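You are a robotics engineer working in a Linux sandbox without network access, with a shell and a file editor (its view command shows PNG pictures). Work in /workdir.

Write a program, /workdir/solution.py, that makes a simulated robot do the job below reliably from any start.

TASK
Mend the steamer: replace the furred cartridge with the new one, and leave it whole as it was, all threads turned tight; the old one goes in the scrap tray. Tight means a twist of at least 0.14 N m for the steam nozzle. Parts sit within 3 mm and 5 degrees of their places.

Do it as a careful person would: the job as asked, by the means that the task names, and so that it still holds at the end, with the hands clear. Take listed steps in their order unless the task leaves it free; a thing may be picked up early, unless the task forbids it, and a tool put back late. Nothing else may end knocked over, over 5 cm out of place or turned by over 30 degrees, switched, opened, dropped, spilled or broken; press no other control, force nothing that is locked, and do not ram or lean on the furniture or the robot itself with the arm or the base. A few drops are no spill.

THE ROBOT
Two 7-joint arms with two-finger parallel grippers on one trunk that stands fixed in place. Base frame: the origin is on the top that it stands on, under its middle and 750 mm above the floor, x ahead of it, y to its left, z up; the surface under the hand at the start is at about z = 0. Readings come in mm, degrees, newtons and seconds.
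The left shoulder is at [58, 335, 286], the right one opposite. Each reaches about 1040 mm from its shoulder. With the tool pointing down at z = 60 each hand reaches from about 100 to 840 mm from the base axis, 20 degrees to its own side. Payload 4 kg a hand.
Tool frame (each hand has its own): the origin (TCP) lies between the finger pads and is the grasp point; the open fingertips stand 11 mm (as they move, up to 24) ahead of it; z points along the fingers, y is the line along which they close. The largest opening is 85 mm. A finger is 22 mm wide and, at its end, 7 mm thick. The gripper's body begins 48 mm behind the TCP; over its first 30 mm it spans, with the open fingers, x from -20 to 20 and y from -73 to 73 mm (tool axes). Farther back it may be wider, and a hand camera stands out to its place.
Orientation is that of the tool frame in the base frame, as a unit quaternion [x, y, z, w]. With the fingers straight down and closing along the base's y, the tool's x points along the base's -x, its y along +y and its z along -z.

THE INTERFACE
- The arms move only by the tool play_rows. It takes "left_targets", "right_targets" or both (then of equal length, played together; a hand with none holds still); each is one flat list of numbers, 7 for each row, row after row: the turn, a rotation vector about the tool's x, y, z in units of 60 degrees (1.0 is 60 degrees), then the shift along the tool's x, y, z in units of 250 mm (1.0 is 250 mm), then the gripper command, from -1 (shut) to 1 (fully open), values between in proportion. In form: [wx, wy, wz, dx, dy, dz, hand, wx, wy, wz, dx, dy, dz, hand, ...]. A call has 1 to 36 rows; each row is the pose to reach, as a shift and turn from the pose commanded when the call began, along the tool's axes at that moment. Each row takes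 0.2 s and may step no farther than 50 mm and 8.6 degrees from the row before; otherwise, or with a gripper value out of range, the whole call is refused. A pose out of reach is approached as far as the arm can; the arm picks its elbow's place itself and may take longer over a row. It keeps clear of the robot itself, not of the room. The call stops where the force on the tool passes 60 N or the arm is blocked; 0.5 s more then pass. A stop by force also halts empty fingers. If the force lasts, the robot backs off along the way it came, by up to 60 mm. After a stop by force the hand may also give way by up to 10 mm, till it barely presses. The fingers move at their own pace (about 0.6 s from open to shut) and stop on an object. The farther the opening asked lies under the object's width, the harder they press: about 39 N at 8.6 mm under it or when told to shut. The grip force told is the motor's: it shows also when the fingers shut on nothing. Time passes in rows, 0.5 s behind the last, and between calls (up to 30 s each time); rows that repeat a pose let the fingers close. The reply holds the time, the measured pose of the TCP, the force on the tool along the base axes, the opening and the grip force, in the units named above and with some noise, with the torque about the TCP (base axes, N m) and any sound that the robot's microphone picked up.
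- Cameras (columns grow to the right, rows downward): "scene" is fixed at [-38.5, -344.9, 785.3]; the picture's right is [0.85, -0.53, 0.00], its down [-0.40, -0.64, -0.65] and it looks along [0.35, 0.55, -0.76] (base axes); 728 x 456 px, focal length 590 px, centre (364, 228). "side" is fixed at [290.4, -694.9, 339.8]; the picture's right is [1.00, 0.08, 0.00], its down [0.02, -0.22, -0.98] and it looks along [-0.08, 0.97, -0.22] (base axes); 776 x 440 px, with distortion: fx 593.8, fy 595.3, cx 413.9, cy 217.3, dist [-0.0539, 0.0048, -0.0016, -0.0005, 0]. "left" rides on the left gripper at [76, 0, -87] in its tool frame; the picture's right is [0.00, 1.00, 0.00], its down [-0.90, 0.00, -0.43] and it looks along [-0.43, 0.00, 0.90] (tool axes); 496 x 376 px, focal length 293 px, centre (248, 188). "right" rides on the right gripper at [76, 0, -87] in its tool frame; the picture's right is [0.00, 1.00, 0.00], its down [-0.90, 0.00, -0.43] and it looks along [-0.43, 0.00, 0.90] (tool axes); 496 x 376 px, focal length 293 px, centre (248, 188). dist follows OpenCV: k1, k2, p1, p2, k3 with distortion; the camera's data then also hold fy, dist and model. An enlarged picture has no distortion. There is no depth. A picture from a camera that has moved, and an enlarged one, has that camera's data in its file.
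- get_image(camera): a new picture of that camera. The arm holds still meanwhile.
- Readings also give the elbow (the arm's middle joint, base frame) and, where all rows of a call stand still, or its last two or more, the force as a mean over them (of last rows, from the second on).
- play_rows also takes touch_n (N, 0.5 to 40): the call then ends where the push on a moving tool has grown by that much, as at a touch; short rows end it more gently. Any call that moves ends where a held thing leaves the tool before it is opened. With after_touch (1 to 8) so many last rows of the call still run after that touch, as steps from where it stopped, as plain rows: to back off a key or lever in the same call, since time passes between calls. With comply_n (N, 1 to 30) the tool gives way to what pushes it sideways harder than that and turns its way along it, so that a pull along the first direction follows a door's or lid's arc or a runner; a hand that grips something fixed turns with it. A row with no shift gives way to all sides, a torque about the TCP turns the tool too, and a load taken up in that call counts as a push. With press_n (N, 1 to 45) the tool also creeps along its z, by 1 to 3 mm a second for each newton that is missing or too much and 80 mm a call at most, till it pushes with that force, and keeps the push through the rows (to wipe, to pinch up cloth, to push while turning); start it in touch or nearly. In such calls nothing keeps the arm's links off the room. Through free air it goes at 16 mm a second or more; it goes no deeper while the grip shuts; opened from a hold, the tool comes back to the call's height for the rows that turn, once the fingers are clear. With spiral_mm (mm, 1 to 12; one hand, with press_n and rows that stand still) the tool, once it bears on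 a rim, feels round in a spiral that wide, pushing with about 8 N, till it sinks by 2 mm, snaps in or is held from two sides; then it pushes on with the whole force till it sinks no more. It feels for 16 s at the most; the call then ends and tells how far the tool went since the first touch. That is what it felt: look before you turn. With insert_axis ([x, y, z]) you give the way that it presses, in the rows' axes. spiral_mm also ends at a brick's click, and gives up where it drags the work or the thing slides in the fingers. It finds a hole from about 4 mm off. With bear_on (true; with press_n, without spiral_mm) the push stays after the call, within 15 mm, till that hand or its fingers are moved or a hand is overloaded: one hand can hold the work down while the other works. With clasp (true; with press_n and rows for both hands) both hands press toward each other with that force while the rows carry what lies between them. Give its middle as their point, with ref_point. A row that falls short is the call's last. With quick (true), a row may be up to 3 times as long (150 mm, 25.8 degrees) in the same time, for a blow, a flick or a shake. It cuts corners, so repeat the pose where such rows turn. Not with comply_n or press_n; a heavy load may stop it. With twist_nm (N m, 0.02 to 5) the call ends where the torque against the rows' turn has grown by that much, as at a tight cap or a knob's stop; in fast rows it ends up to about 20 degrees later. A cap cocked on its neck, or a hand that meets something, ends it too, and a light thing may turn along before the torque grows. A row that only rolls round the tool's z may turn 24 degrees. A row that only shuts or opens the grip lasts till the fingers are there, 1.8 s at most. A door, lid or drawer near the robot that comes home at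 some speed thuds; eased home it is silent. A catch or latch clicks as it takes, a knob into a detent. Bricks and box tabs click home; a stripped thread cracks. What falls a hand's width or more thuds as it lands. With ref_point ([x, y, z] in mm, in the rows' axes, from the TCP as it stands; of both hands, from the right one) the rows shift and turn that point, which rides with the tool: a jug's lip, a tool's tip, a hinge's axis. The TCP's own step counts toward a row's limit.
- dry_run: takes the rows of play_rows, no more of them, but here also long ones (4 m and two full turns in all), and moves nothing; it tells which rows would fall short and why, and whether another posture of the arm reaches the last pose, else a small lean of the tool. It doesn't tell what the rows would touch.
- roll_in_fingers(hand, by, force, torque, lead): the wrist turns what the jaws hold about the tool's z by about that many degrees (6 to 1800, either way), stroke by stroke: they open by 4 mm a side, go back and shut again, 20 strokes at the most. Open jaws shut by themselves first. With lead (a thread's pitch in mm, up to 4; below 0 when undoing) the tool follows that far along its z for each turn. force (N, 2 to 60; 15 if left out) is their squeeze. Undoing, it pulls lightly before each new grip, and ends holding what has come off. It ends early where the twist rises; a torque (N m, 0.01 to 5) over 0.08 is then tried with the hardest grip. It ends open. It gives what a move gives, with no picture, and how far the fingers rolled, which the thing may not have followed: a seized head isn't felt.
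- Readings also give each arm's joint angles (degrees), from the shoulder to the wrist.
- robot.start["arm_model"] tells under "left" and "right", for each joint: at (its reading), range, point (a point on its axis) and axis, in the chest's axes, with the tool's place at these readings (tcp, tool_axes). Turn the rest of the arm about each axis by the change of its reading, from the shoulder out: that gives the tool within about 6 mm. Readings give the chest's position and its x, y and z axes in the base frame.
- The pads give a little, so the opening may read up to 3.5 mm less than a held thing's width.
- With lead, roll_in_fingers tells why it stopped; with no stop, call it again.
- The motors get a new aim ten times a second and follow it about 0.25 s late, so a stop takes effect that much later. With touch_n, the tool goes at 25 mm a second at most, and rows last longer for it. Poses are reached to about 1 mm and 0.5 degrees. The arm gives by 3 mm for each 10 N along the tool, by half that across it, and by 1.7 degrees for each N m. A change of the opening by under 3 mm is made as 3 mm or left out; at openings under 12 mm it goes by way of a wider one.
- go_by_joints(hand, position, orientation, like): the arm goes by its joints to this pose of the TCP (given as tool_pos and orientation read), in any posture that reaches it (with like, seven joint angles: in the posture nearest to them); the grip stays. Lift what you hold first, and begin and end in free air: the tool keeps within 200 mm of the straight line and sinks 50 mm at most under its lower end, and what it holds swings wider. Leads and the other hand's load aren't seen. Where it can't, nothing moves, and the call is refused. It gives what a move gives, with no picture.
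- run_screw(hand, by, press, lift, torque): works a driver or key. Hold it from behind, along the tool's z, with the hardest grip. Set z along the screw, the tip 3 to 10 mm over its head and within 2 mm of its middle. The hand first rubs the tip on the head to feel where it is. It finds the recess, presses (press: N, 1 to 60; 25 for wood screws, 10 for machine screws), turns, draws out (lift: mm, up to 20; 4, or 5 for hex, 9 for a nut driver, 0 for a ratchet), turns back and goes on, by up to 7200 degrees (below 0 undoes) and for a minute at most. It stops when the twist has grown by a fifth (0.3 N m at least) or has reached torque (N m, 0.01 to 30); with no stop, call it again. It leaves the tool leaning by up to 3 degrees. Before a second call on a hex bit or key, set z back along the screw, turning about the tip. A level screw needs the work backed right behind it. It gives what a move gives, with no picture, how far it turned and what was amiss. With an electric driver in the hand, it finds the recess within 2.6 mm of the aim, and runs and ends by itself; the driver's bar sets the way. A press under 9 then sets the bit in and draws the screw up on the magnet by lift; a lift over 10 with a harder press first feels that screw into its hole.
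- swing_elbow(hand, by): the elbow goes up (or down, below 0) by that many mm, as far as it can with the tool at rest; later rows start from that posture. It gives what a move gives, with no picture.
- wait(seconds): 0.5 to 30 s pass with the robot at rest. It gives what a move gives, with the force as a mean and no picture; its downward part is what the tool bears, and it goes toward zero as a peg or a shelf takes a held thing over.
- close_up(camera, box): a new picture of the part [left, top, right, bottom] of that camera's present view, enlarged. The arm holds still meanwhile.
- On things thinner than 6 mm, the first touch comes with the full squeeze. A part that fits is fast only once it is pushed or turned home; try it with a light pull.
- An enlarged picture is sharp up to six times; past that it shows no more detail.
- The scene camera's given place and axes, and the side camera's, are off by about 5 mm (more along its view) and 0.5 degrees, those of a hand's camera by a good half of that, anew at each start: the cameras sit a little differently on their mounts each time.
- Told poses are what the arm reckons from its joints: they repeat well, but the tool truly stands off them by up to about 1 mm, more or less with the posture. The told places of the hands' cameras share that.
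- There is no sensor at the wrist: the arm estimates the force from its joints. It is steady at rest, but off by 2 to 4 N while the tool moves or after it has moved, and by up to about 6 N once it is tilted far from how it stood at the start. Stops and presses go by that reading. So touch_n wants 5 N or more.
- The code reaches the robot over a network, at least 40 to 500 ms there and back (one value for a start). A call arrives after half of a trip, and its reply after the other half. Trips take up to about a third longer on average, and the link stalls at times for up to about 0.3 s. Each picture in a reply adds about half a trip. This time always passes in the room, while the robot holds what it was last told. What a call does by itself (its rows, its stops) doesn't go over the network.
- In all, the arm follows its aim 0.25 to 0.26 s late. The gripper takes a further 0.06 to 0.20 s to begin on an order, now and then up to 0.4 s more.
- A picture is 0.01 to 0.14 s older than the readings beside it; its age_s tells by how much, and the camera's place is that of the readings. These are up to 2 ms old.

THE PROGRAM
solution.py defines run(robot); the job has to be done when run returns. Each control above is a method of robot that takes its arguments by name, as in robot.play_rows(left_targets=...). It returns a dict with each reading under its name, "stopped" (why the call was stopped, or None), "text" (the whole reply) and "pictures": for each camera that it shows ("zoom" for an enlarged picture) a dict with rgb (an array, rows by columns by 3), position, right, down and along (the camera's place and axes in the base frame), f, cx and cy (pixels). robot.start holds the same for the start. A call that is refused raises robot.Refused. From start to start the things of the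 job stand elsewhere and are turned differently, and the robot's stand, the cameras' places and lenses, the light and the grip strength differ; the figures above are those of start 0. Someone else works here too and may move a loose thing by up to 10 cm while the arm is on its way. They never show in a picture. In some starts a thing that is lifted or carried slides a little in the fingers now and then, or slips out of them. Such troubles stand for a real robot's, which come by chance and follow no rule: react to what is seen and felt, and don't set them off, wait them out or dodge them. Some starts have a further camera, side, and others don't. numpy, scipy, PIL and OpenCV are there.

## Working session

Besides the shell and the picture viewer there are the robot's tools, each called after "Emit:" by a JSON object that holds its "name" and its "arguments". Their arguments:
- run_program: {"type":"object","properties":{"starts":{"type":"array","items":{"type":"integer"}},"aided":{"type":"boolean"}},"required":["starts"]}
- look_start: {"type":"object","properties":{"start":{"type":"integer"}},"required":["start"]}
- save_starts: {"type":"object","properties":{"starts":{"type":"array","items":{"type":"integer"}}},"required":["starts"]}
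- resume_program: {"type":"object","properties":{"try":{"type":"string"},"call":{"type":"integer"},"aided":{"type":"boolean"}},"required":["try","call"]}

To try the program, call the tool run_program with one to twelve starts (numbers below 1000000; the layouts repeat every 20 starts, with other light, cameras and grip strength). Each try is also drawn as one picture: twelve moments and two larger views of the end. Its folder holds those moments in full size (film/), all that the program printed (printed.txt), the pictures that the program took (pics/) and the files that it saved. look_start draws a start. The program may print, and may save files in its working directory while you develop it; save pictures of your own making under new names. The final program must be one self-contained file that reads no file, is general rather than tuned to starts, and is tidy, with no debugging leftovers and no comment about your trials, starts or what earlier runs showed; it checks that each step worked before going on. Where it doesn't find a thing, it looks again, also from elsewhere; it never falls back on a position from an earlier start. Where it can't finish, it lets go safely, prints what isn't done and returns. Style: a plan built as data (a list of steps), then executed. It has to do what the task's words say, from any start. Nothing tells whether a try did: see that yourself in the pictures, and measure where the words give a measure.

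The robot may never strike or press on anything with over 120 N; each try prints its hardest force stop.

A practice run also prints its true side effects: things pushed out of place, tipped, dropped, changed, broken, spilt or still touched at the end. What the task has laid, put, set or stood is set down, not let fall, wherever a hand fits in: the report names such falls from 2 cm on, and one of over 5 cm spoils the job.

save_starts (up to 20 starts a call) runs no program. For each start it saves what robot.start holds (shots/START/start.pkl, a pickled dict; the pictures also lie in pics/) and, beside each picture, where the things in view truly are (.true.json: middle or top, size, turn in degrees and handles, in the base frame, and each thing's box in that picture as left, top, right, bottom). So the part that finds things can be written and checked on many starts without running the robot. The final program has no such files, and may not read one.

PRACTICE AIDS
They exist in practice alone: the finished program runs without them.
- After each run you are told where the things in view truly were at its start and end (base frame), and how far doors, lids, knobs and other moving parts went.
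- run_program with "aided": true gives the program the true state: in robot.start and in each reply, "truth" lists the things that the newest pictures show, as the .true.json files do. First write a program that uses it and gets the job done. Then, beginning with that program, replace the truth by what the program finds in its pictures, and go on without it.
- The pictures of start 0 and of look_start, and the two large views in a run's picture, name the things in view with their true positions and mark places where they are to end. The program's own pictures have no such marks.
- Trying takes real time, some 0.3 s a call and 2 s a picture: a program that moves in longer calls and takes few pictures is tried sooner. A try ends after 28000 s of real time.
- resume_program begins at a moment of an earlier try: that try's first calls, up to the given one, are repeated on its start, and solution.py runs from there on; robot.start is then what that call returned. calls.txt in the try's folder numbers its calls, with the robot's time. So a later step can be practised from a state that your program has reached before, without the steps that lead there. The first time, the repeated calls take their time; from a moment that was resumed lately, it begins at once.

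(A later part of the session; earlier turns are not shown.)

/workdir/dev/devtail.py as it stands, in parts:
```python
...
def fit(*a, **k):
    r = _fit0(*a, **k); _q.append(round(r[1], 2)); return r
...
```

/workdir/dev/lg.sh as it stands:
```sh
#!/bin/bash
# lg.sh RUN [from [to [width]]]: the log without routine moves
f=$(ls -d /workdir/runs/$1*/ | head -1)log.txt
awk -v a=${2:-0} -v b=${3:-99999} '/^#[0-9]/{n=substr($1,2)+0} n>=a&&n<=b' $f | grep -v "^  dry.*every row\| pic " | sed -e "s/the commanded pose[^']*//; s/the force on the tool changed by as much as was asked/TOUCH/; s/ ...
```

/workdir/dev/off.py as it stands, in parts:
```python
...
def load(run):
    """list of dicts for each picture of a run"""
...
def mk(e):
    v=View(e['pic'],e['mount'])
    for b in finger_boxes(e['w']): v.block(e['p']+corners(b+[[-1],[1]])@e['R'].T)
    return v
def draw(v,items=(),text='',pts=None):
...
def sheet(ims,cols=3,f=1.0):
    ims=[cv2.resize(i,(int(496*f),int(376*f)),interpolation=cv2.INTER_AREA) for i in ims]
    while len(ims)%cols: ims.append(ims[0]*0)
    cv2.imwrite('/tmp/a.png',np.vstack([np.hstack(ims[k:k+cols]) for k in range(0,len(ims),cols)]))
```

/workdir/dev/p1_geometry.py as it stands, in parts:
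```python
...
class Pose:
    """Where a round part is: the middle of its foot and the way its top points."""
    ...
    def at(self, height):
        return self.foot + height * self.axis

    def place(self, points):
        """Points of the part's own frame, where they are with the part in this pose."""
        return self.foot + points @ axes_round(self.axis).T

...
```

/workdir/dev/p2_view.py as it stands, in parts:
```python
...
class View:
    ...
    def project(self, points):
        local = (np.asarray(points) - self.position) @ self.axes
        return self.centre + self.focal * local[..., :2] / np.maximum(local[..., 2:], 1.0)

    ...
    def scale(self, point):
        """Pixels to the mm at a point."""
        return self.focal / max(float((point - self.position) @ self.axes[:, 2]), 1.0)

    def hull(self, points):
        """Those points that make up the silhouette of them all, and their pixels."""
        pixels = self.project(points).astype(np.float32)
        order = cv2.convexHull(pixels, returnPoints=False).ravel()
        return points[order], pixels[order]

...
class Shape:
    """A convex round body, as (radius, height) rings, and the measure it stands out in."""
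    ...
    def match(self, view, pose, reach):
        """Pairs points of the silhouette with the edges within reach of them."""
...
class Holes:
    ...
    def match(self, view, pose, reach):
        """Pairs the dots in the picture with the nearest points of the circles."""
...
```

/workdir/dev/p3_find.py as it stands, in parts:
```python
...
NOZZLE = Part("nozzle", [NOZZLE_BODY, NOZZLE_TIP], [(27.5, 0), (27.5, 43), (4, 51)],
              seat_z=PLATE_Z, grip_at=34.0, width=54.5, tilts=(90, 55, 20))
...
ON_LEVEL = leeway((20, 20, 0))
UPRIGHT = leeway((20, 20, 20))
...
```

```bash
cd /workdir; dev/lg.sh 015_start3 0 9999 170 | awk '/unscrew the nozzle/{f=1} /put the old/{f=0} /screw the nozzle on/{f=1} f' | grep -v "^#.*\(travel\|rise\|rest\|let_go\)"; grep -n "^#5[6-8] " runs/015_start0/log.txt | cut -c1-600; cat dev/off.py
```

```text
===== unscrew the nozzle
 SIGHT nozzle True 2 0.68 0.68 [255.98 -59.98 85.5 ] tilt=0.0 TRUE c=[257.0, -61.0, 86.0] tilt=0 yaw=-94.0
#50 unscrew>grasp r t=76.0 p=[256.3 -60. 163.9] e=[ 0.32 -0.02 -0.1 ] y=146 l=[-0.04 0.25] F=[ 0.4 1. -0.7] Tz=-0.06 w=77.1 q7=-92 
#51 grasp>feel r t=79.5 p=[256.7 -60.1 94. ] e=[ 0.72 -0.12 0. ] y=146 l=[-0.04 0.25] F=[-0.6 0.2 0.5] Tz=0.01 w=77.1 q7=-94 {'touch_n': 10.0} 
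 SIGHT nozzle False 3 0.35 0.4 TRUE c=[257.0, -61.0, 86.0] tilt=0 yaw=-94.0
#53 shut_on>grip r t=81.7 p=[256.6 -60.2 94.1] e=[ 0.44 -0.19 0.1 ] y=147 l=[-0.04 0.25] F=[-1.1 -0.1 0. ] Tz=-0.01 w=54.5 q7=-94 
#55 unscrew>roll r t=87.6 p=[256.6 -60.2 95.5] e=[ 0.44 -0.19 0.03] y=-38 l=[ 0.14 -0.29] F=[-1.3 0.1 0.7] Tz=0.05 w=54.5 q7=42 
#57 unscrew>roll r t=91.8 p=[256.5 -59.3 95.4] e=[ 0.34 0.71 -0.07] y=147 l=[ 0. -0.] F=[-0.7 -0.1 -0.5] Tz=0.05 w=76.3 q7=-31 
#58 shut_on>grip r t=93.6 p=[256. -60.3 95.8] e=[-0.23 -0.43 0.35] y=147 l=[-0.22 0.07] F=[-3.1 -2.1 0.4] Tz=-0.04 w=54.8 q7=-31 
#59 unscrew>roll r t=96.8 p=[256.8 -60.8 97.1] e=[ 0.57 -0.93 0.18] y=-37 l=[ 0.03 -0.25] F=[-1.8 -3.8 0.2] Tz=-0.06 w=54.8 q7=98 
#61 unscrew>roll r t=102.4 p=[256.6 -59.1 97. ] e=[0.37 0.77 0.08] y=146 l=[-0.07 -0.22] F=[-0.1 -0.5 -0.3] Tz=-0.06 w=76.8 q7=-28 
#62 shut_on>grip r t=104.2 p=[255.9 -60. 97.1] e=[-0.39 -0.26 0.17] y=146 l=[-0.33 0.1 ] F=[-2.5 -1.6 0.6] Tz=-0.07 w=54.8 q7=-28 
#63 unscrew>roll r t=107.4 p=[257. -60.9 98.8] e=[ 0.71 -1.16 0.4 ] y=-37 l=[ 0.04 -0.25] F=[-0.8 -2.2 0.3] Tz=0.0 w=54.8 q7=101 
#65 unscrew>roll r t=111.8 p=[257.2 -59.3 98.3] e=[ 0.91 0.44 -0.1 ] y=146 l=[-0.07 -0.22] F=[-1.1 1.6 -1.1] Tz=0.06 w=76.8 q7=-23 
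#66 shut_on>grip r t=113.6 p=[256.1 -60.5 98.3] e=[-0.34 -0.84 -0.08] y=147 l=[-0.33 0.1 ] F=[-2.7 -0.2 -0.6] Tz=0.0 w=54.8 q7=-23 
#67 unscrew>roll r t=116.8 p=[256.9 -60.8 100. ] e=[ 0.46 -1.14 0.15] y=-37 l=[-0. -0.36] F=[-0.4 -2.5 -1.3] Tz=-0.09 w=54.8 q7=104 
#69 unscrew>roll r t=122.2 p=[256.6 -59.7 100.1] e=[ 0.16 -0.04 0.25] y=147 l=[-0.03 -0.11] F=[ 0.6 -1.3 0.8] Tz=-0.06 w=76.8 q7=-25 
#70 shut_on>grip r t=124.0 p=[256.5 -60.3 100. ] e=[ 0.03 -0.63 0.11] y=147 l=[-0.11 0.03] F=[-2.3 -2.9 0.5] Tz=-0.05 w=54.5 q7=-25 
#71 unscrew>roll r t=127.2 p=[257. -60.6 101.4] e=[ 0.53 -0.93 0.04] y=-37 l=[ 0. -0.] F=[-0.1 -2.1 0.3] Tz=-0.08 w=54.5 q7=99 
#73 unscrew>roll r t=131.8 p=[256. -59.7 101.4] e=[-0.47 -0.03 0.04] y=146 l=[-0.14 -0.08] F=[-0.2 0.5 0.3] Tz=0.02 w=77.1 q7=-22 
#74 shut_on>grip r t=133.6 p=[256. -60.1 101.3] e=[-0.39 -0.43 -0.07] y=146 l=[-0.33 0.1 ] F=[-1.5 -2. 0.9] Tz=-0.01 w=53.9 q7=-22 
#75 unscrew>roll r t=136.8 p=[256.6 -60.4 102.9] e=[ 0.21 -0.73 0.07] y=-37 l=[ 0.04 -0.25] F=[-1.9 -0.8 1.6] Tz=0.0 w=53.9 q7=98 
#76 unscrew r t=139.6 p=[257.4 -59.8 112.8] e=[ 1.01 -0.13 -0.03] y=-37 l=[ 0.22 -0.07] F=[-1.2 0.6 0.7] Tz=-0.09 w=53.9 q7=98 {'touch_n': 10.0} 
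===== set the nozzle aside
 HOLD nozzle 1 0.9 [ 0.96 -1.17 34.3 ] [ 0. 0. -1.] -> [ 1.03 -0.11 31. ] [ 0.01 0.01 -1. ] [256.36 -58.84 107.3 ] tilt=0.8 TRUE c=[257.0, -60.0, 104.0] tilt=0 yaw=-118.0
 HOLD nozzle 1 0.99 [ 1.03 -0.11 31. ] [ 0.01 0.01 -1. ] -> [ 1.79 0.54 30.89] [ 0.01 0.01 -1. ] [401.06 39.68 149.66] tilt=0.7 TRUE c=[400.0, 39.0, 147.0] tilt=1 yaw=148
#84 lower_onto>feel r t=154.4 p=[398.8 38.5 33.7] e=[ 0.7 -0.43 10.83] y=-132 l=[ 0.29 -0.37] F=[-1.9 1.8 1. ] Tz=0.01 w=53.9 q7=27 {'touch_n': 10.0} ["row12: TOUCH; 's l
#85 lower_onto>feel r t=156.5 p=[398.5 38.6 33.6] e=[ 0.15 -0.18 6.88] y=-132 l=[ 0.29 -0.37] F=[-1.4 1.5 1. ] Tz=0.0 w=53.9 q7=27 {'touch_n': 10.0} ["row7: TOUCH; 's lin
#87 stand>release r t=159.6 p=[397.1 39.1 103.9] e=[-0.95 0.86 0.3 ] y=-132 l=[ 0.29 -0.37] F=[-1.4 2.2 -1.2] Tz=-0.01 w=77.1 q7=23 
 SIGHT nozzle True 2 0.98 0.98 [399.66 39.58 28.87] tilt=0.0 TRUE c=[399.0, 39.0, 26.0] tilt=0 yaw=148.0
===== screw the nozzle on tight
 SIGHT nozzle True 2 0.95 0.96 [399.03 37.48 27.43] tilt=0.0 TRUE c=[399.0, 39.0, 26.0] tilt=0 yaw=148.0
#207 pick_up>grasp l t=382.7 p=[399. 37.5 106.2] e=[-0.03 0.02 0.27] y=139 l=[ 0.07 -0.15] F=[-0.9 -0.9 0.4] Tz=0.08 w=76.8 q7=3 
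#208 grasp>feel l t=386.2 p=[398.7 37.6 35.3] e=[-0.33 0.12 -0.63] y=139 l=[ 0.11 -0.04] F=[ 0.2 -2.4 1. ] Tz=0.04 w=76.8 q7=3 {'touch_n': 10.0} 
 SIGHT nozzle True 2 1.0 1.0 [399.18 37.52 27.04] tilt=0.0 TRUE c=[399.0, 39.0, 26.0] tilt=0 yaw=148.0
#210 shut_on>grip l t=388.4 p=[398.9 37.5 35.7] e=[-0.04 -0.01 -0.07] y=140 l=[ 0.07 -0.15] F=[ 0.1 -2.6 1.2] Tz=0.03 w=54.5 q7=3 
#211 over_steamer>pick_up l t=390.8 p=[399.5 37.4 51.7] e=[ 0.56 -0.11 -0.07] y=139 l=[ 0.07 -0.15] F=[ 0.7 0. -1.3] Tz=0.07 w=54.5 q7=4 
#212 over_steamer>pick_up l t=393.3 p=[399.8 37.3 87.8] e=[ 0.75 -0.18 0.04] y=139 l=[ 0.07 -0.15] F=[-1.8 -1.7 -1.4] Tz=-0.11 w=54.5 q7=4 
 SIGHT base True 1 1.0 1.0 [255.99 -61.22 36. ] tilt=0.0 TRUE c=[257.0, -61.0, 36.0] tilt=0 yaw=-94.0
 HOLD nozzle 1 0.8 [ 0.16 -0.11 34.16] [ 0. -0. -1.] -> [ 0.36 0.54 34.34] [ 0.01 -0. -1. ] [237.93 -26.07 155.86] tilt=0.9 TRUE c=[238.0, -25.0, 155.0] tilt=0 yaw=125.0
#219 lower_onto>feel l t=406.3 p=[256.4 -60.9 103.6] e=[ 0.35 -0.54 8.77] y=116 l=[-0.87 -0.54] F=[ 3.2 -1.7 -0.2] Tz=-0.03 w=53.9 q7=-1 {'touch_n': 10.0} ["row24: TOUCH;
#220 lower_onto>feel l t=408.3 p=[256.4 -60.9 103.6] e=[ 0.28 -0.43 6.98] y=116 l=[-0.87 -0.54] F=[ 3.7 -2.2 0.1] Tz=-0.02 w=53.9 q7=-1 {'touch_n': 10.0} ["row6: TOUCH; '
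#222 put_on>release l t=411.2 p=[255.3 -59.5 174.1] e=[-0.44 0.33 0.51] y=116 l=[-0.87 -0.54] F=[-1. -1.2 -0.9] Tz=0.11 w=77.1 q7=-1 
 SIGHT nozzle True 1 0.81 0.81 [255.74 -61.75 94. ] tilt=0.0 TRUE c=[257.0, -61.0, 93.0] tilt=0 yaw=126.0
#227 screw_on>grasp l t=416.1 p=[255.6 -62.2 172.8] e=[-0.14 -0.45 0.3 ] y=-156 l=[0.2 0.16] F=[-0.9 -0.8 0.4] Tz=-0.02 w=77.1 q7=-78 
#228 grasp>feel l t=419.6 p=[255. -61.4 102.3] e=[-0.74 0.35 -0.2 ] y=-156 l=[0.29 0.3 ] F=[-1.5 -0.6 3.1] Tz=0.0 w=77.1 q7=-75 {'touch_n': 10.0} 
 SIGHT nozzle True 1 0.84 0.84 [256.28 -61.38 94. ] tilt=0.0 TRUE c=[257.0, -61.0, 93.0] tilt=0 yaw=126.0
#230 screw_on>grasp l t=420.9 p=[256.3 -61.7 102.9] e=[ 0.02 -0.32 0.4 ] y=-156 l=[0.2 0.16] F=[-1.3 -0.1 1.8] Tz=0.02 w=77.1 q7=-75 
#231 shut_on>grip l t=422.5 p=[256.1 -60.8 102.7] e=[-0.18 0.58 0.2 ] y=-156 l=[0.29 0.3 ] F=[-3.2 2.9 3.3] Tz=0.08 w=53.9 q7=-75 
#233 screw_stroke>roll l t=428.9 p=[256.6 -60.4 101.5] e=[0.32 0.98 0.47] y=28 l=[-0.17 -0.28] F=[-0.2 2. 0.9] Tz=0.35 w=53.9 q7=65 {'twist_nm': 0.3} 
#235 screw_on>roll l t=433.1 p=[255.7 -61.4 101.8] e=[-0.58 -0.02 0.77] y=-156 l=[-0.11 -0.02] F=[-0.4 -0.2 1.6] Tz=0.11 w=77.1 q7=-40 
#236 shut_on>grip l t=434.9 p=[255.9 -60.9 101.6] e=[-0.26 0.48 0.41] y=-156 l=[-0.02 0.11] F=[-2.6 2. 3.2] Tz=0.05 w=54.5 q7=-40 
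#238 screw_stroke>roll l t=441.9 p=[256.7 -60.5 100.3] e=[0.54 0.88 0.58] y=28 l=[0.22 0.06] F=[0.3 1.6 4.2] Tz=-0.02 w=54.5 q7=104 {'twist_nm': 0.3} 
#240 screw_on>roll l t=446.7 p=[256. -62. 100.1] e=[-0.16 -0.62 0.38] y=-156 l=[-0.11 -0.02] F=[-0.9 0.4 0.8] Tz=-0.19 w=76.3 q7=-38 
#241 shut_on>grip l t=448.5 p=[255.8 -60.9 99.8] e=[-0.33 0.59 0.02] y=-156 l=[0.09 0.14] F=[-1.3 1.7 1.3] Tz=-0.15 w=54.8 q7=-37 
#242 screw_stroke>roll l t=456.4 p=[256.8 -60.2 98.4] e=[0.67 1.29 0.08] y=39 l=[ 0.15 -0.07] F=[-1.5 -0.2 0.3] Tz=0.02 w=54.8 q7=100 {'twist_nm': 0.3} ['row21: the torqu
#243 screw_on>screw_stroke l t=457.6 p=[256.8 -60.2 98.3] e=[ 0. 0. -0.1] y=37 l=[ 0.15 -0.07] F=[-0.4 0.4 0.2] Tz=0.03 w=54.8 q7=101 
#244 screw_on>screw_stroke l t=458.7 p=[256.8 -60.3 98.3] e=[ 0. -0.1 -0.1] y=36 l=[ 0.14 -0.07] F=[-0.3 -1. 1.5] Tz=0.12 w=54.8 q7=102 
#245 screw_on>screw_stroke l t=459.9 p=[256.8 -60.3 98.3] e=[ 0. -0.1 -0.1] y=34 l=[ 0.14 -0.08] F=[-0.2 -1.3 2. ] Tz=0.19 w=54.8 q7=104 
#246 screw_on>screw_stroke l t=461.0 p=[256.8 -60.3 98.3] e=[ 0. -0.1 -0.1] y=33 l=[ 0.14 -0.08] F=[-0.7 -1.4 3.9] Tz=0.14 w=54.8 q7=105 
#247 screw_on>screw_stroke l t=462.1 p=[256.8 -60.3 98.3] e=[ 0. -0.1 -0.1] y=31 l=[ 0.14 -0.08] F=[-0.3 0.1 2.8] Tz=0.14 w=54.8 q7=106 
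#248 screw_stroke>roll l t=463.1 p=[256.9 -60.3 98.3] e=[ 0.1 -0.1 -0.08] y=28 l=[ 0.03 -0.11] F=[-0.8 0.5 1.8] Tz=0.1 w=54.8 q7=108 {'twist_nm': 0.3} 
#250 screw_on>roll l t=467.7 p=[256.8 -60. 98.1] e=[-0. 0.2 -0.28] y=-156 l=[-0.09 -0.14] F=[-2.1 -0.3 1.5] Tz=-0.01 w=76.8 q7=-37 
#251 shut_on>grip l t=469.5 p=[257. -60.3 98.4] e=[ 0.2 -0.2 0.16] y=-156 l=[-0.09 -0.14] F=[-1.6 -0.1 1.6] Tz=-0.07 w=54.8 q7=-37 
#253 screw_stroke>roll l t=477.4 p=[255.8 -60.8 97.1] e=[-1. -0.7 0.33] y=28 l=[0.08 0.14] F=[-1.2 -3.8 1.7] Tz=0.03 w=54.8 q7=109 {'twist_nm': 0.3} 
#255 screw_on>roll l t=482.0 p=[256.1 -60.2 96.4] e=[-0.7 -0.1 -0.37] y=-156 l=[-0.09 -0.14] F=[-1.1 -0.6 -1.3] Tz=0.03 w=76.8 q7=-37 
#256 shut_on>grip l t=484.0 p=[256.7 -60.7 97.6] e=[ 0.13 -0.57 0.95] y=-156 l=[-0.11 -0.02] F=[-1.3 1.3 2.6] Tz=0.08 w=54.8 q7=-37 
#257 screw_stroke>roll l t=488.5 p=[256.1 -60.8 96.6] e=[-0.47 -0.67 1.09] y=68 l=[0.09 0.06] F=[-0.6 -1.3 2.7] Tz=0.19 w=54.8 q7=78 {'twist_nm': 0.3} 
#258 screw_stroke>roll l t=494.0 p=[256. -60.7 96.4] e=[-0.57 -0.57 1.19] y=32 l=[0.19 0.17] F=[-2.2 -3.2 4.4] Tz=0.15 w=54.8 q7=107 {'twist_nm': 0.3} 
#259 screw_stroke>roll l t=495.3 p=[256. -60.7 96.3] e=[-0.57 -0.57 1.12] y=28 l=[0.17 0.28] F=[-3.4 -3.5 5.8] Tz=-0.01 w=54.8 q7=110 {'twist_nm': 0.3} 
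#261 screw_on>roll l t=500.3 p=[256.5 -60.1 96. ] e=[-0.07 0.03 0.82] y=-156 l=[ 0.02 -0.11] F=[-1. 0.4 1.1] Tz=0.04 w=76.8 q7=-36 
#262 shut_on>grip l t=502.2 p=[256.8 -60.3 96.1] e=[ 0.25 -0.18 0.71] y=-156 l=[-0.09 -0.14] F=[-1.4 0.7 1.2] Tz=0.04 w=54.5 q7=-36 
#263 screw_stroke>roll l t=508.4 p=[257.2 -60.5 95.8] e=[ 0.65 -0.38 0.71] y=-177 l=[-0.11 -0. ] F=[-1.5 0.5 0. ] Tz=-0.16 w=54.5 q7=-18 {'twist_nm': 0.3} ['row16: the to
#264 screw_on>screw_stroke l t=509.6 p=[257.2 -60.5 95.8] e=[0. 0. 0.] y=-177 l=[-0.11 -0. ] F=[-2.4 -0.3 0.1] Tz=0.44 w=54.5 q7=-18 
#265 screw_on>screw_stroke l t=510.7 p=[257.6 -60.5 95.8] e=[0.4 0. 0. ] y=-178 l=[-0.11 -0. ] F=[-1.2 -1.4 0.4] Tz=0.91 w=54.5 q7=-17 
#267 screw_on l t=513.7 p=[256.5 -60.4 166.3] e=[-0.7 0.1 0.5] y=-180 l=[-0.11 -0. ] F=[-0.8 1.1 -2.8] Tz=-0.11 w=77.1 q7=-22 
===== press the dome on
 SIGHT dome True 1 0.98 0.98 [ 329.06 -321.17 51.82] tilt=0.4 TRUE c=[330.0, -320.0, 53.0] tilt=0 yaw=-146.0
#271 pick_up>grasp l t=518.6 p=[ 330. -320.2 178.5] e=[ 1.1 0.04 -0.32] y=112 l=[-0.26 -0.38] F=[-0.4 -0.5 2.5] Tz=0.02 w=49.3 q7=6 
#272 grasp>feel l t=522.3 p=[ 330. -320.8 108.6] e=[ 1.01 -0.05 -0.22] y=112 l=[-0.19 -0.29] F=[-0.7 0.6 2.6] Tz=0.06 w=49.3 q7=11 {'touch_n': 10.0} 
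 SIGHT dome True 1 0.94 0.94 [ 328.69 -320.71 51.59] tilt=0.4 TRUE c=[330.0, -320.0, 53.0] tilt=0 yaw=-146.0
#274 shut_on>grip l t=524.7 p=[ 330. -321. 109.4] e=[ 0.76 -0.24 0.63] y=112 l=[-0.57 -0.03] F=[0.4 1.2 3.7] Tz=-0.04 w=26.4 q7=12 
#275 over_steamer>pick_up l t=527.1 p=[ 329.3 -320.9 124. ] e=[ 0.08 -0.19 -0.77] y=112 l=[-0.57 -0.03] F=[-2.2 0.5 -2.7] Tz=0.25 w=26.4 q7=11 
#276 over_steamer>pick_up l t=529.6 p=[ 330.1 -320.3 160.4] e=[ 0.9 0.34 -0.21] y=112 l=[-0.57 -0.03] F=[-0.1 -1.4 -1.2] Tz=0.15 w=26.4 q7=8 
 SIGHT nozzle True 2 0.71 0.71 [256.24 -61.43 85.5 ] tilt=0.0 TRUE c=[257.0, -61.0, 86.0] tilt=0 yaw=-56.0
 HOLD dome 1 0.97 [ -1.42 0.81 110.81] [ 0. 0. -1.] -> [ -1.44 -0.04 110.94] [ 0. 0. -1.] [ 102.31 -122.47 178.87] tilt=0.2 TRUE c=[103.0, -122.0, 180.0] tilt=1 yaw=-146.
#285 lower_onto>feel l t=547.4 p=[257.1 -62.4 163. ] e=[0.11 0.06 8.06] y=112 l=[-0.19 0.13] F=[-2.2 -1. 1.1] Tz=0.13 w=26.4 q7=37 {'touch_n': 10.0} ["row12: TOUCH; 's li
#286 lower_onto>feel l t=549.3 p=[257. -62.4 162.9] e=[-0.01 0.05 6.9 ] y=112 l=[-0.03 0.16] F=[-1.6 -0.5 1.5] Tz=0.09 w=26.4 q7=37 {'touch_n': 10.0} ["row6: TOUCH; 's li
#287 press_on>put_on l t=551.2 p=[257. -61.8 161.6] e=[ 0. 0.6 -1.3] y=112 l=[-0.25 0.03] F=[-5.5 7.4 22.6] Tz=0.09 w=26.4 q7=37 {'press_n': 25} ['heard: snap']
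#289 put_on>release l t=554.6 p=[256.8 -62.5 221.1] e=[ -0.24 -1.01 -10.5 ] y=112 l=[-0.19 0.13] F=[-0.9 -1.9 -0.4] Tz=-0.04 w=49.3 q7=32 
===== take the hands away
68:#56 unscrew>roll r t=86.5 p=[277.6 -86.7  95.7] e=[ 2.26 -3.03  0.23] y=-51 l=[-0.09 -0.46] F=[ 2.5 -7.1  0. ] Tz=0.01 w=54.9 q7=33  
69:#57 unscrew>let_go>grip r t=88.4 p=[277.7 -86.7  95.7] e=[0.1 0.  0. ] y=-51 l=[-0.04 -0.62] F=[-0.4  1.4 -0.5] Tz=-0.02 w=76.7 q7=33  
70:#58 unscrew>roll r t=91.1 p=[275.4 -82.4  95.7] e=[-2.2  4.3  0. ] y=133 l=[0.26 0.01] F=[-0.6  1.   0.6] Tz=-0.11 w=76.7 q7=-40  
"""offline helpers"""
import pickle,glob,time,sys,os
_d=os.path.dirname(os.path.abspath(__file__))
exec(''.join(open(_d+'/'+f).read() for f in ('p1_geometry.py','p2_view.py','p3_find.py','p4_arm.py','p5_job.py')))
np.set_printoptions(precision=2,suppress=True,linewidth=200)
def load(run):
    """list of dicts for each picture of a run"""
    d=glob.glob(f'{_d}/../runs/{run}*')[0]
    start,rec=pickle.load(open(d+'/rec.pkl','rb'))
    import re as _re
    log=open(d+'/log.txt').read()
    mounts=[np.array(m.split(),float) for m in _re.findall(r'MOUNT \[([^\]]*)\]',log)]
    out=[];last=start;truth={};n=1
    for control,kw,r,where in rec:
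        n+=1
        if 'left_tool_pos' in r: last=r
        for t in r.get('truth') or []:
            if 'centre' in t and 'size' in t: truth[t['name']]=t
        if control in('get_image','close_up'):
            h=kw['camera']; pic=r['pictures']['zoom' if control=='close_up' else h]
            mount=(mounts[0] if h=='right' else mounts[-1]) if mounts else np.zeros(6)
            out.append(dict(n=n,where=where,pic=pic,hand=h,p=np.array(last[h+'_tool_pos']),R=Rotation.from_quat(last[h+'_orientation']).as_matrix(),w=last[h+'_grip_width'],truth=dict(truth),mount=mount,zoom=control=='close_up'))
    return out
def mk(e):
    v=View(e['pic'],e['mount'])
    for b in finger_boxes(e['w']): v.block(e['p']+corners(b+[[-1],[1]])@e['R'].T)
    return v
def draw(v,items=(),text='',pts=None):
    im=(255*(v.rgb/255)**0.6).astype(np.uint8)[:,:,::-1].copy()
    im[v.blocked>0,2]=np.minimum(im[v.blocked>0,2],215)+40
    for shapes,pose in items:
      for sh in shapes:
        if type(sh) is Holes:
          for p in v.project(sh.match(v,pose,1).points): cv2.circle(im,tuple(np.round(p*8).astype(int)),9,(0,255,0),-1,shift=3)
        else:
          for p in v.project(sh.outline(v,pose,40)[0]): cv2.circle(im,tuple(np.round(np.clip(p,-1e4,1e4)*8).astype(int)),7,(0,255,0),-1,shift=3)
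    if pts is not None:
        for p in pts: cv2.circle(im,tuple(np.round(p*8).astype(int)),10,(0,255,255),-1,shift=3)
    cv2.putText(im,str(text),(4,14),0,0.5,(0,255,255),1)
    return im
def sheet(ims,cols=3,f=1.0):
    ims=[cv2.resize(i,(int(496*f),int(376*f)),interpolation=cv2.INTER_AREA) for i in ims]
    while len(ims)%cols: ims.append(ims[0]*0)
    cv2.imwrite('/tmp/a.png',np.vstack([np.hstack(ims[k:k+cols]) for k in range(0,len(ims),cols)]))
```

```bash
cd /workdir/dev; cat > t7.py <<'E'
from off import *
ims=[]
for run in('015_start0','015_start3'):
    for e in load(run):
        if e['zoom'] and ('unscrew>' in e['where'] or 'screw_on>grasp' in e['where'] or 'stand' in e['where'] and False):
            t=e['truth']['steam nozzle']; b=e['truth']['cap steamer']['centre']
            v=mk(e); z=60 if t['centre'][2]<88 else 68.5
            p=Pose([b[0],b[1],z])
            print(run,e['n'],e['where'],t['centre'],t['size'],e['p'])
            ims.append(draw(v,[(NOZZLE.shapes,p)],f"{run} {e['n']}"))
sheet(ims[:6],3,1.2)
E
python t7.py
```

```text
015_start0 50 unscrew>grasp>line_up>sight [276.0, -85.0, 86.0] [55.0, 55.0, 51.0] [276.  -84.5 163.4]
015_start0 53 unscrew>grasp>sight [276.0, -85.0, 86.0] [55.0, 55.0, 51.0] [276.  -84.   94.3]
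015_start0 174 screw_on>grasp>line_up>sight [277.0, -89.0, 93.0] [55.0, 55.0, 51.0] [277.2 -89.8 172.4]
015_start0 177 screw_on>grasp>sight [277.0, -89.0, 93.0] [55.0, 55.0, 51.0] [277.  -90.2 102. ]
015_start3 49 unscrew>grasp>line_up>sight [257.0, -61.0, 86.0] [55.0, 55.0, 51.0] [258.  -60.2 164.3]
015_start3 52 unscrew>grasp>sight [257.0, -61.0, 86.0] [55.0, 55.0, 51.0] [256.7 -60.1  94. ]
015_start3 226 screw_on>grasp>line_up>sight [257.0, -61.0, 93.0] [55.0, 55.0, 51.0] [255.8 -60.6 171.8]
015_start3 229 screw_on>grasp>sight [257.0, -61.0, 93.0] [55.0, 55.0, 51.0] [255.  -61.4 102.3]
```

View /tmp/a.png

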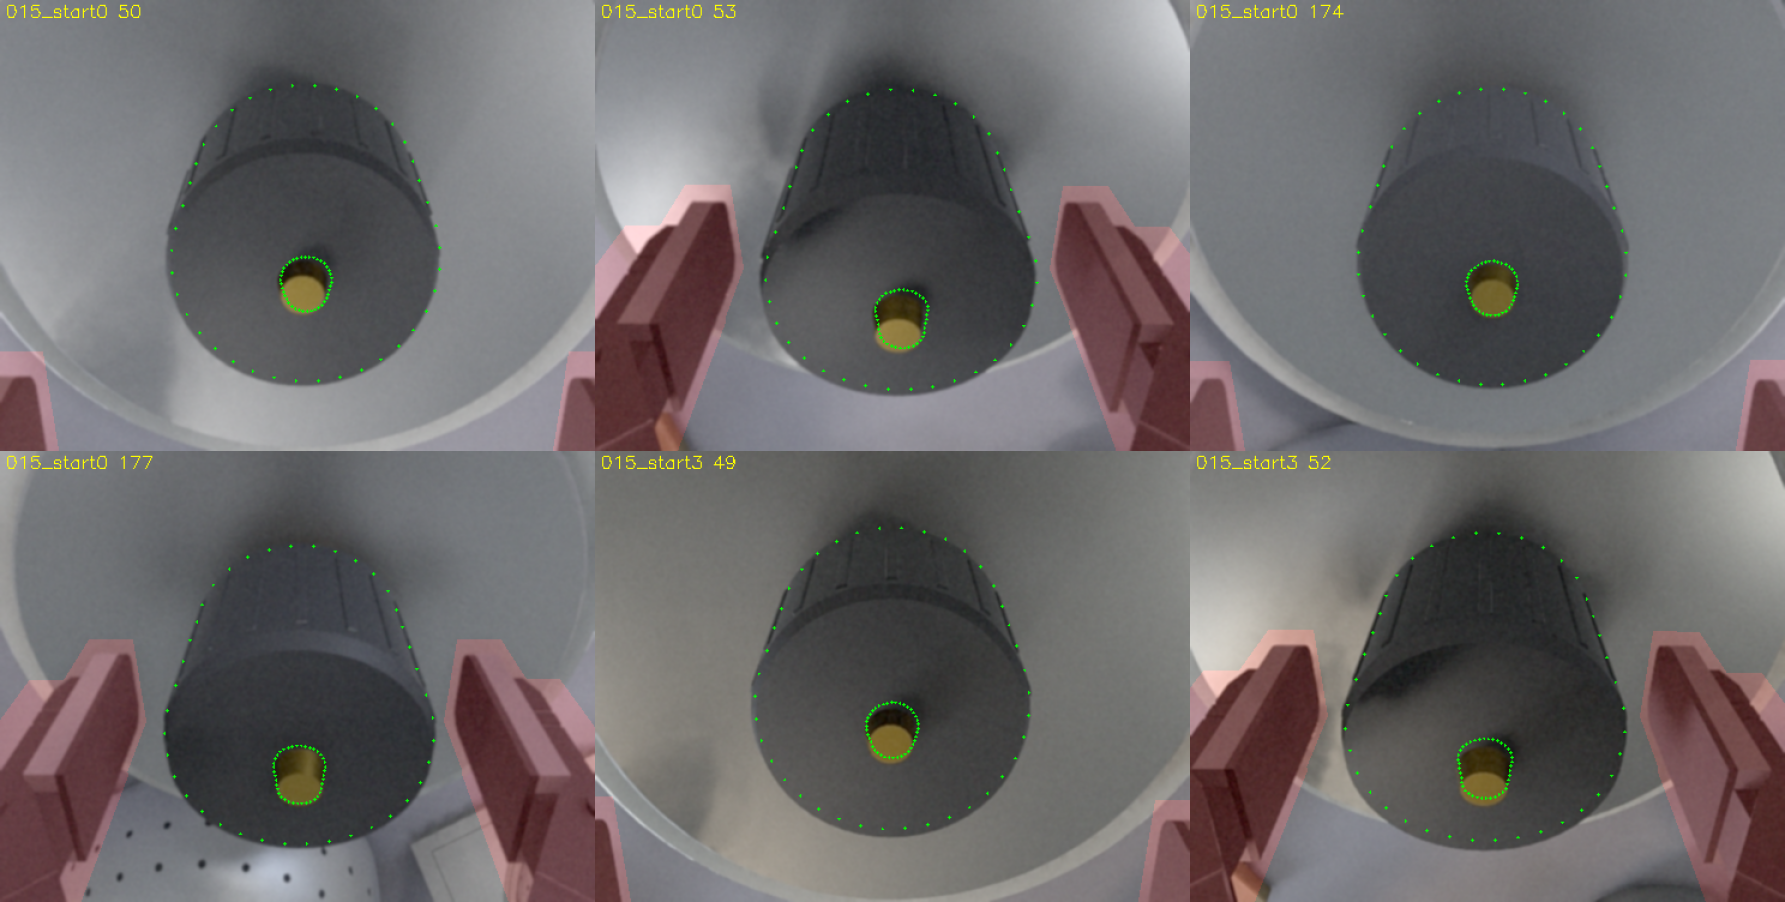

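```bash
cd /workdir/dev; cat > t8.py <<'E'
from off import *
E=[]
for run in('015_start0','015_start3'):
    for e in load(run):
        t=e['truth'].get('steam nozzle')
        if not (e['zoom'] and t) or 'measure_hold' in e['where'] or 'sight' not in e['where']: continue
        c=t['centre']; z={86:60,93:68,26:0}.get(int(c[2]))
        if z is None: continue
        v=mk(e)
        if 'press_on' in e['where']: continue
        p,q=fit(v,NOZZLE.shapes,Pose([c[0],c[1],z]),ON_LEVEL)
        px=v.project(p.at(25))
        if q<0.3 or np.abs(px-v.size/2).max()>80: continue
        print(run,e['n'],e['where'][-40:],c,p.foot,round(q,2))
        E.append((v,np.array([c[0],c[1],z]),p.foot))
def shapes(a):
    return [Shape("dark",.08,[(a[0],0),(a[1],1.6),(a[1],a[2]),(a[3],a[4]),(5,45.6)]),Shape("yellow",.04,[(a[5],a[6]),(a[7],a[8])])]
a=np.array([25.8,27.2,39.8,25.7,43.2,5,45.6,4,51.]); xy=np.array([f[:2]-c[:2] for v,c,f in E]); dz=0
from scipy.spatial import ConvexHull
def sd(v,sh,pose,pix):
    h=v.hull(pose.place(sh.points))[0]; P=v.project(h); eq=ConvexHull(P).equations
    return (pix@eq[:,:2].T+eq[:,2]).max(1)/v.scale(pose.at(30))
for it in range(3):
    M=[[sh.match(v,Pose(c+[*d,dz*(c[2]==68)]),2).pixels for sh in shapes(a)] for (v,c,f),d in zip(E,xy)]
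    def res(x):
        S=shapes(x[:9]); out=[x[10:]/0.5*0.6,(x[:9]-a)*0.1]
        for (v,c,f),d,m in zip(E,x[10:].reshape(-1,2),M):
            for sh,pix,w in zip(S,m,(1,.5)): out.append(w*sd(v,sh,Pose(c+[*d,x[9]*(c[2]==68)]),pix))
        return np.concatenate(out)
    r=least_squares(res,np.r_[a,dz,xy.ravel()],loss='soft_l1',f_scale=.3,max_nfev=15,diff_step=None)
    a,dz,xy=r.x[:9],r.x[9],r.x[10:].reshape(-1,2); print(a,dz,r.cost)
print(xy)
for (v,c,f) in E:
    p,q=fit(v,shapes(a),Pose(c+[0,0,dz*(c[2]==68)]),ON_LEVEL); p2,q2=fit(v,shapes(a),Pose(c),UPRIGHT); print(c,p.foot-c,round(q,2),p2.foot-c,round(q2,2))
E
python t8.py
```

```text
015_start0 50 unscrew>grasp>line_up>sight [276.0, -85.0, 86.0] [275.61 -83.91  60.  ] 0.74
015_start0 53 unscrew>grasp>sight [276.0, -85.0, 86.0] [275.33 -83.66  60.  ] 0.77
015_start0 95 set_aside>sight [379.0, 59.0, 26.0] [378.02  58.22   0.  ] 0.74
015_start0 154 over_steamer>pick_up>grasp>line_up>sight [379.0, 59.0, 26.0] [378.5   58.35   0.  ] 0.74
015_start0 157 >put_on>over_steamer>pick_up>grasp>sight [379.0, 59.0, 26.0] [377.77  57.87   0.  ] 0.73
015_start0 174 screw_on>grasp>line_up>sight [277.0, -89.0, 93.0] [277.79 -89.72  68.  ] 0.74
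015_start0 177 screw_on>grasp>sight [277.0, -89.0, 93.0] [278.12 -89.93  68.  ] 0.68
015_start3 49 unscrew>grasp>line_up>sight [257.0, -61.0, 86.0] [255.99 -59.97  60.  ] 0.68
015_start3 52 unscrew>grasp>sight [257.0, -61.0, 86.0] [255.41 -59.73  60.  ] 0.36
015_start3 88 set_aside>sight [399.0, 39.0, 26.0] [398.34  38.22   0.  ] 0.72
015_start3 206 over_steamer>pick_up>grasp>line_up>sight [399.0, 39.0, 26.0] [398.    38.24   0.  ] 0.77
015_start3 209 >put_on>over_steamer>pick_up>grasp>sight [399.0, 39.0, 26.0] [397.72  38.69   0.  ] 0.77
015_start3 226 screw_on>grasp>line_up>sight [257.0, -61.0, 93.0] [255.46 -61.89  68.  ] 0.81
015_start3 229 screw_on>grasp>sight [257.0, -61.0, 93.0] [255.75 -61.63  68.  ] 0.86
[25.8  27.57 39.19 25.92 44.5   4.56 46.31  4.23 51.87] -0.6936835111109204 56.233409088247335
[25.8  27.6  39.16 25.87 44.7   4.55 46.51  4.22 52.05] -0.636725136501492 46.40759638445668
[25.8  27.6  39.16 25.85 44.74  4.55 46.56  4.22 52.09] -0.542206878235723 46.48480807603428
[[ 0.53  0.43]
 [ 0.6   0.35]
 [-0.26  0.1 ]
 [ 0.13  0.19]
 [-0.23  0.13]
 [ 0.26 -0.18]
 [ 0.38 -0.21]
 [-0.25  0.55]
 [-0.27  0.46]
 [-0.13 -0.14]
 [-0.2  -1.32]
 [-0.13 -1.22]
 [-0.78 -0.56]
 [-0.23 -0.13]]
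[276. -85.  60.] [0.52 0.46 0.  ] 0.98 [0.68 0.33 0.36] 0.98
[276. -85.  60.] [0.6  0.35 0.  ] 0.98 [0.64 0.32 0.05] 0.98
[379.  59.   0.] [-0.28  0.07  0.  ] 0.96 [-0.28  0.07 -0.01] 0.96
[379.  59.   0.] [0.15 0.18 0.  ] 0.96 [ 0.09  0.1  -0.18] 0.96
[379.  59.   0.] [-0.22  0.15  0.  ] 0.95 [-0.29  0.06 -0.11] 0.95
[277. -89.  68.] [ 0.27 -0.19 -0.54] 0.82 [0.03 0.04 0.01] 0.83
[277. -89.  68.] [ 0.38 -0.21 -0.54] 0.85 [ 0.04  0.11 -0.14] 0.84
[257. -61.  60.] [-0.18  0.5   0.  ] 0.96 [0.25 0.21 1.01] 0.96
[257. -61.  60.] [-0.26  0.43  0.  ] 0.98 [0.16 0.16 0.58] 0.98
[399.  39.   0.] [-0.05 -0.14  0.  ] 0.98 [ 0.06 -0.01  0.32] 0.98
[399.  39.   0.] [-0.18 -1.37  0.  ] 0.98 [-0.47 -1.14 -0.68] 0.98
[399.  39.   0.] [ 0.  -1.4  0. ] 0.96 [-0.78 -0.74 -0.9 ] 0.99
[257. -61.  68.] [-0.9  -0.56 -0.54] 0.81 [-1.18 -0.71 -1.11] 0.82
[257. -61.  68.] [-0.35 -0.16 -0.54] 0.82 [-1.09 -0.59 -1.31] 0.82
```

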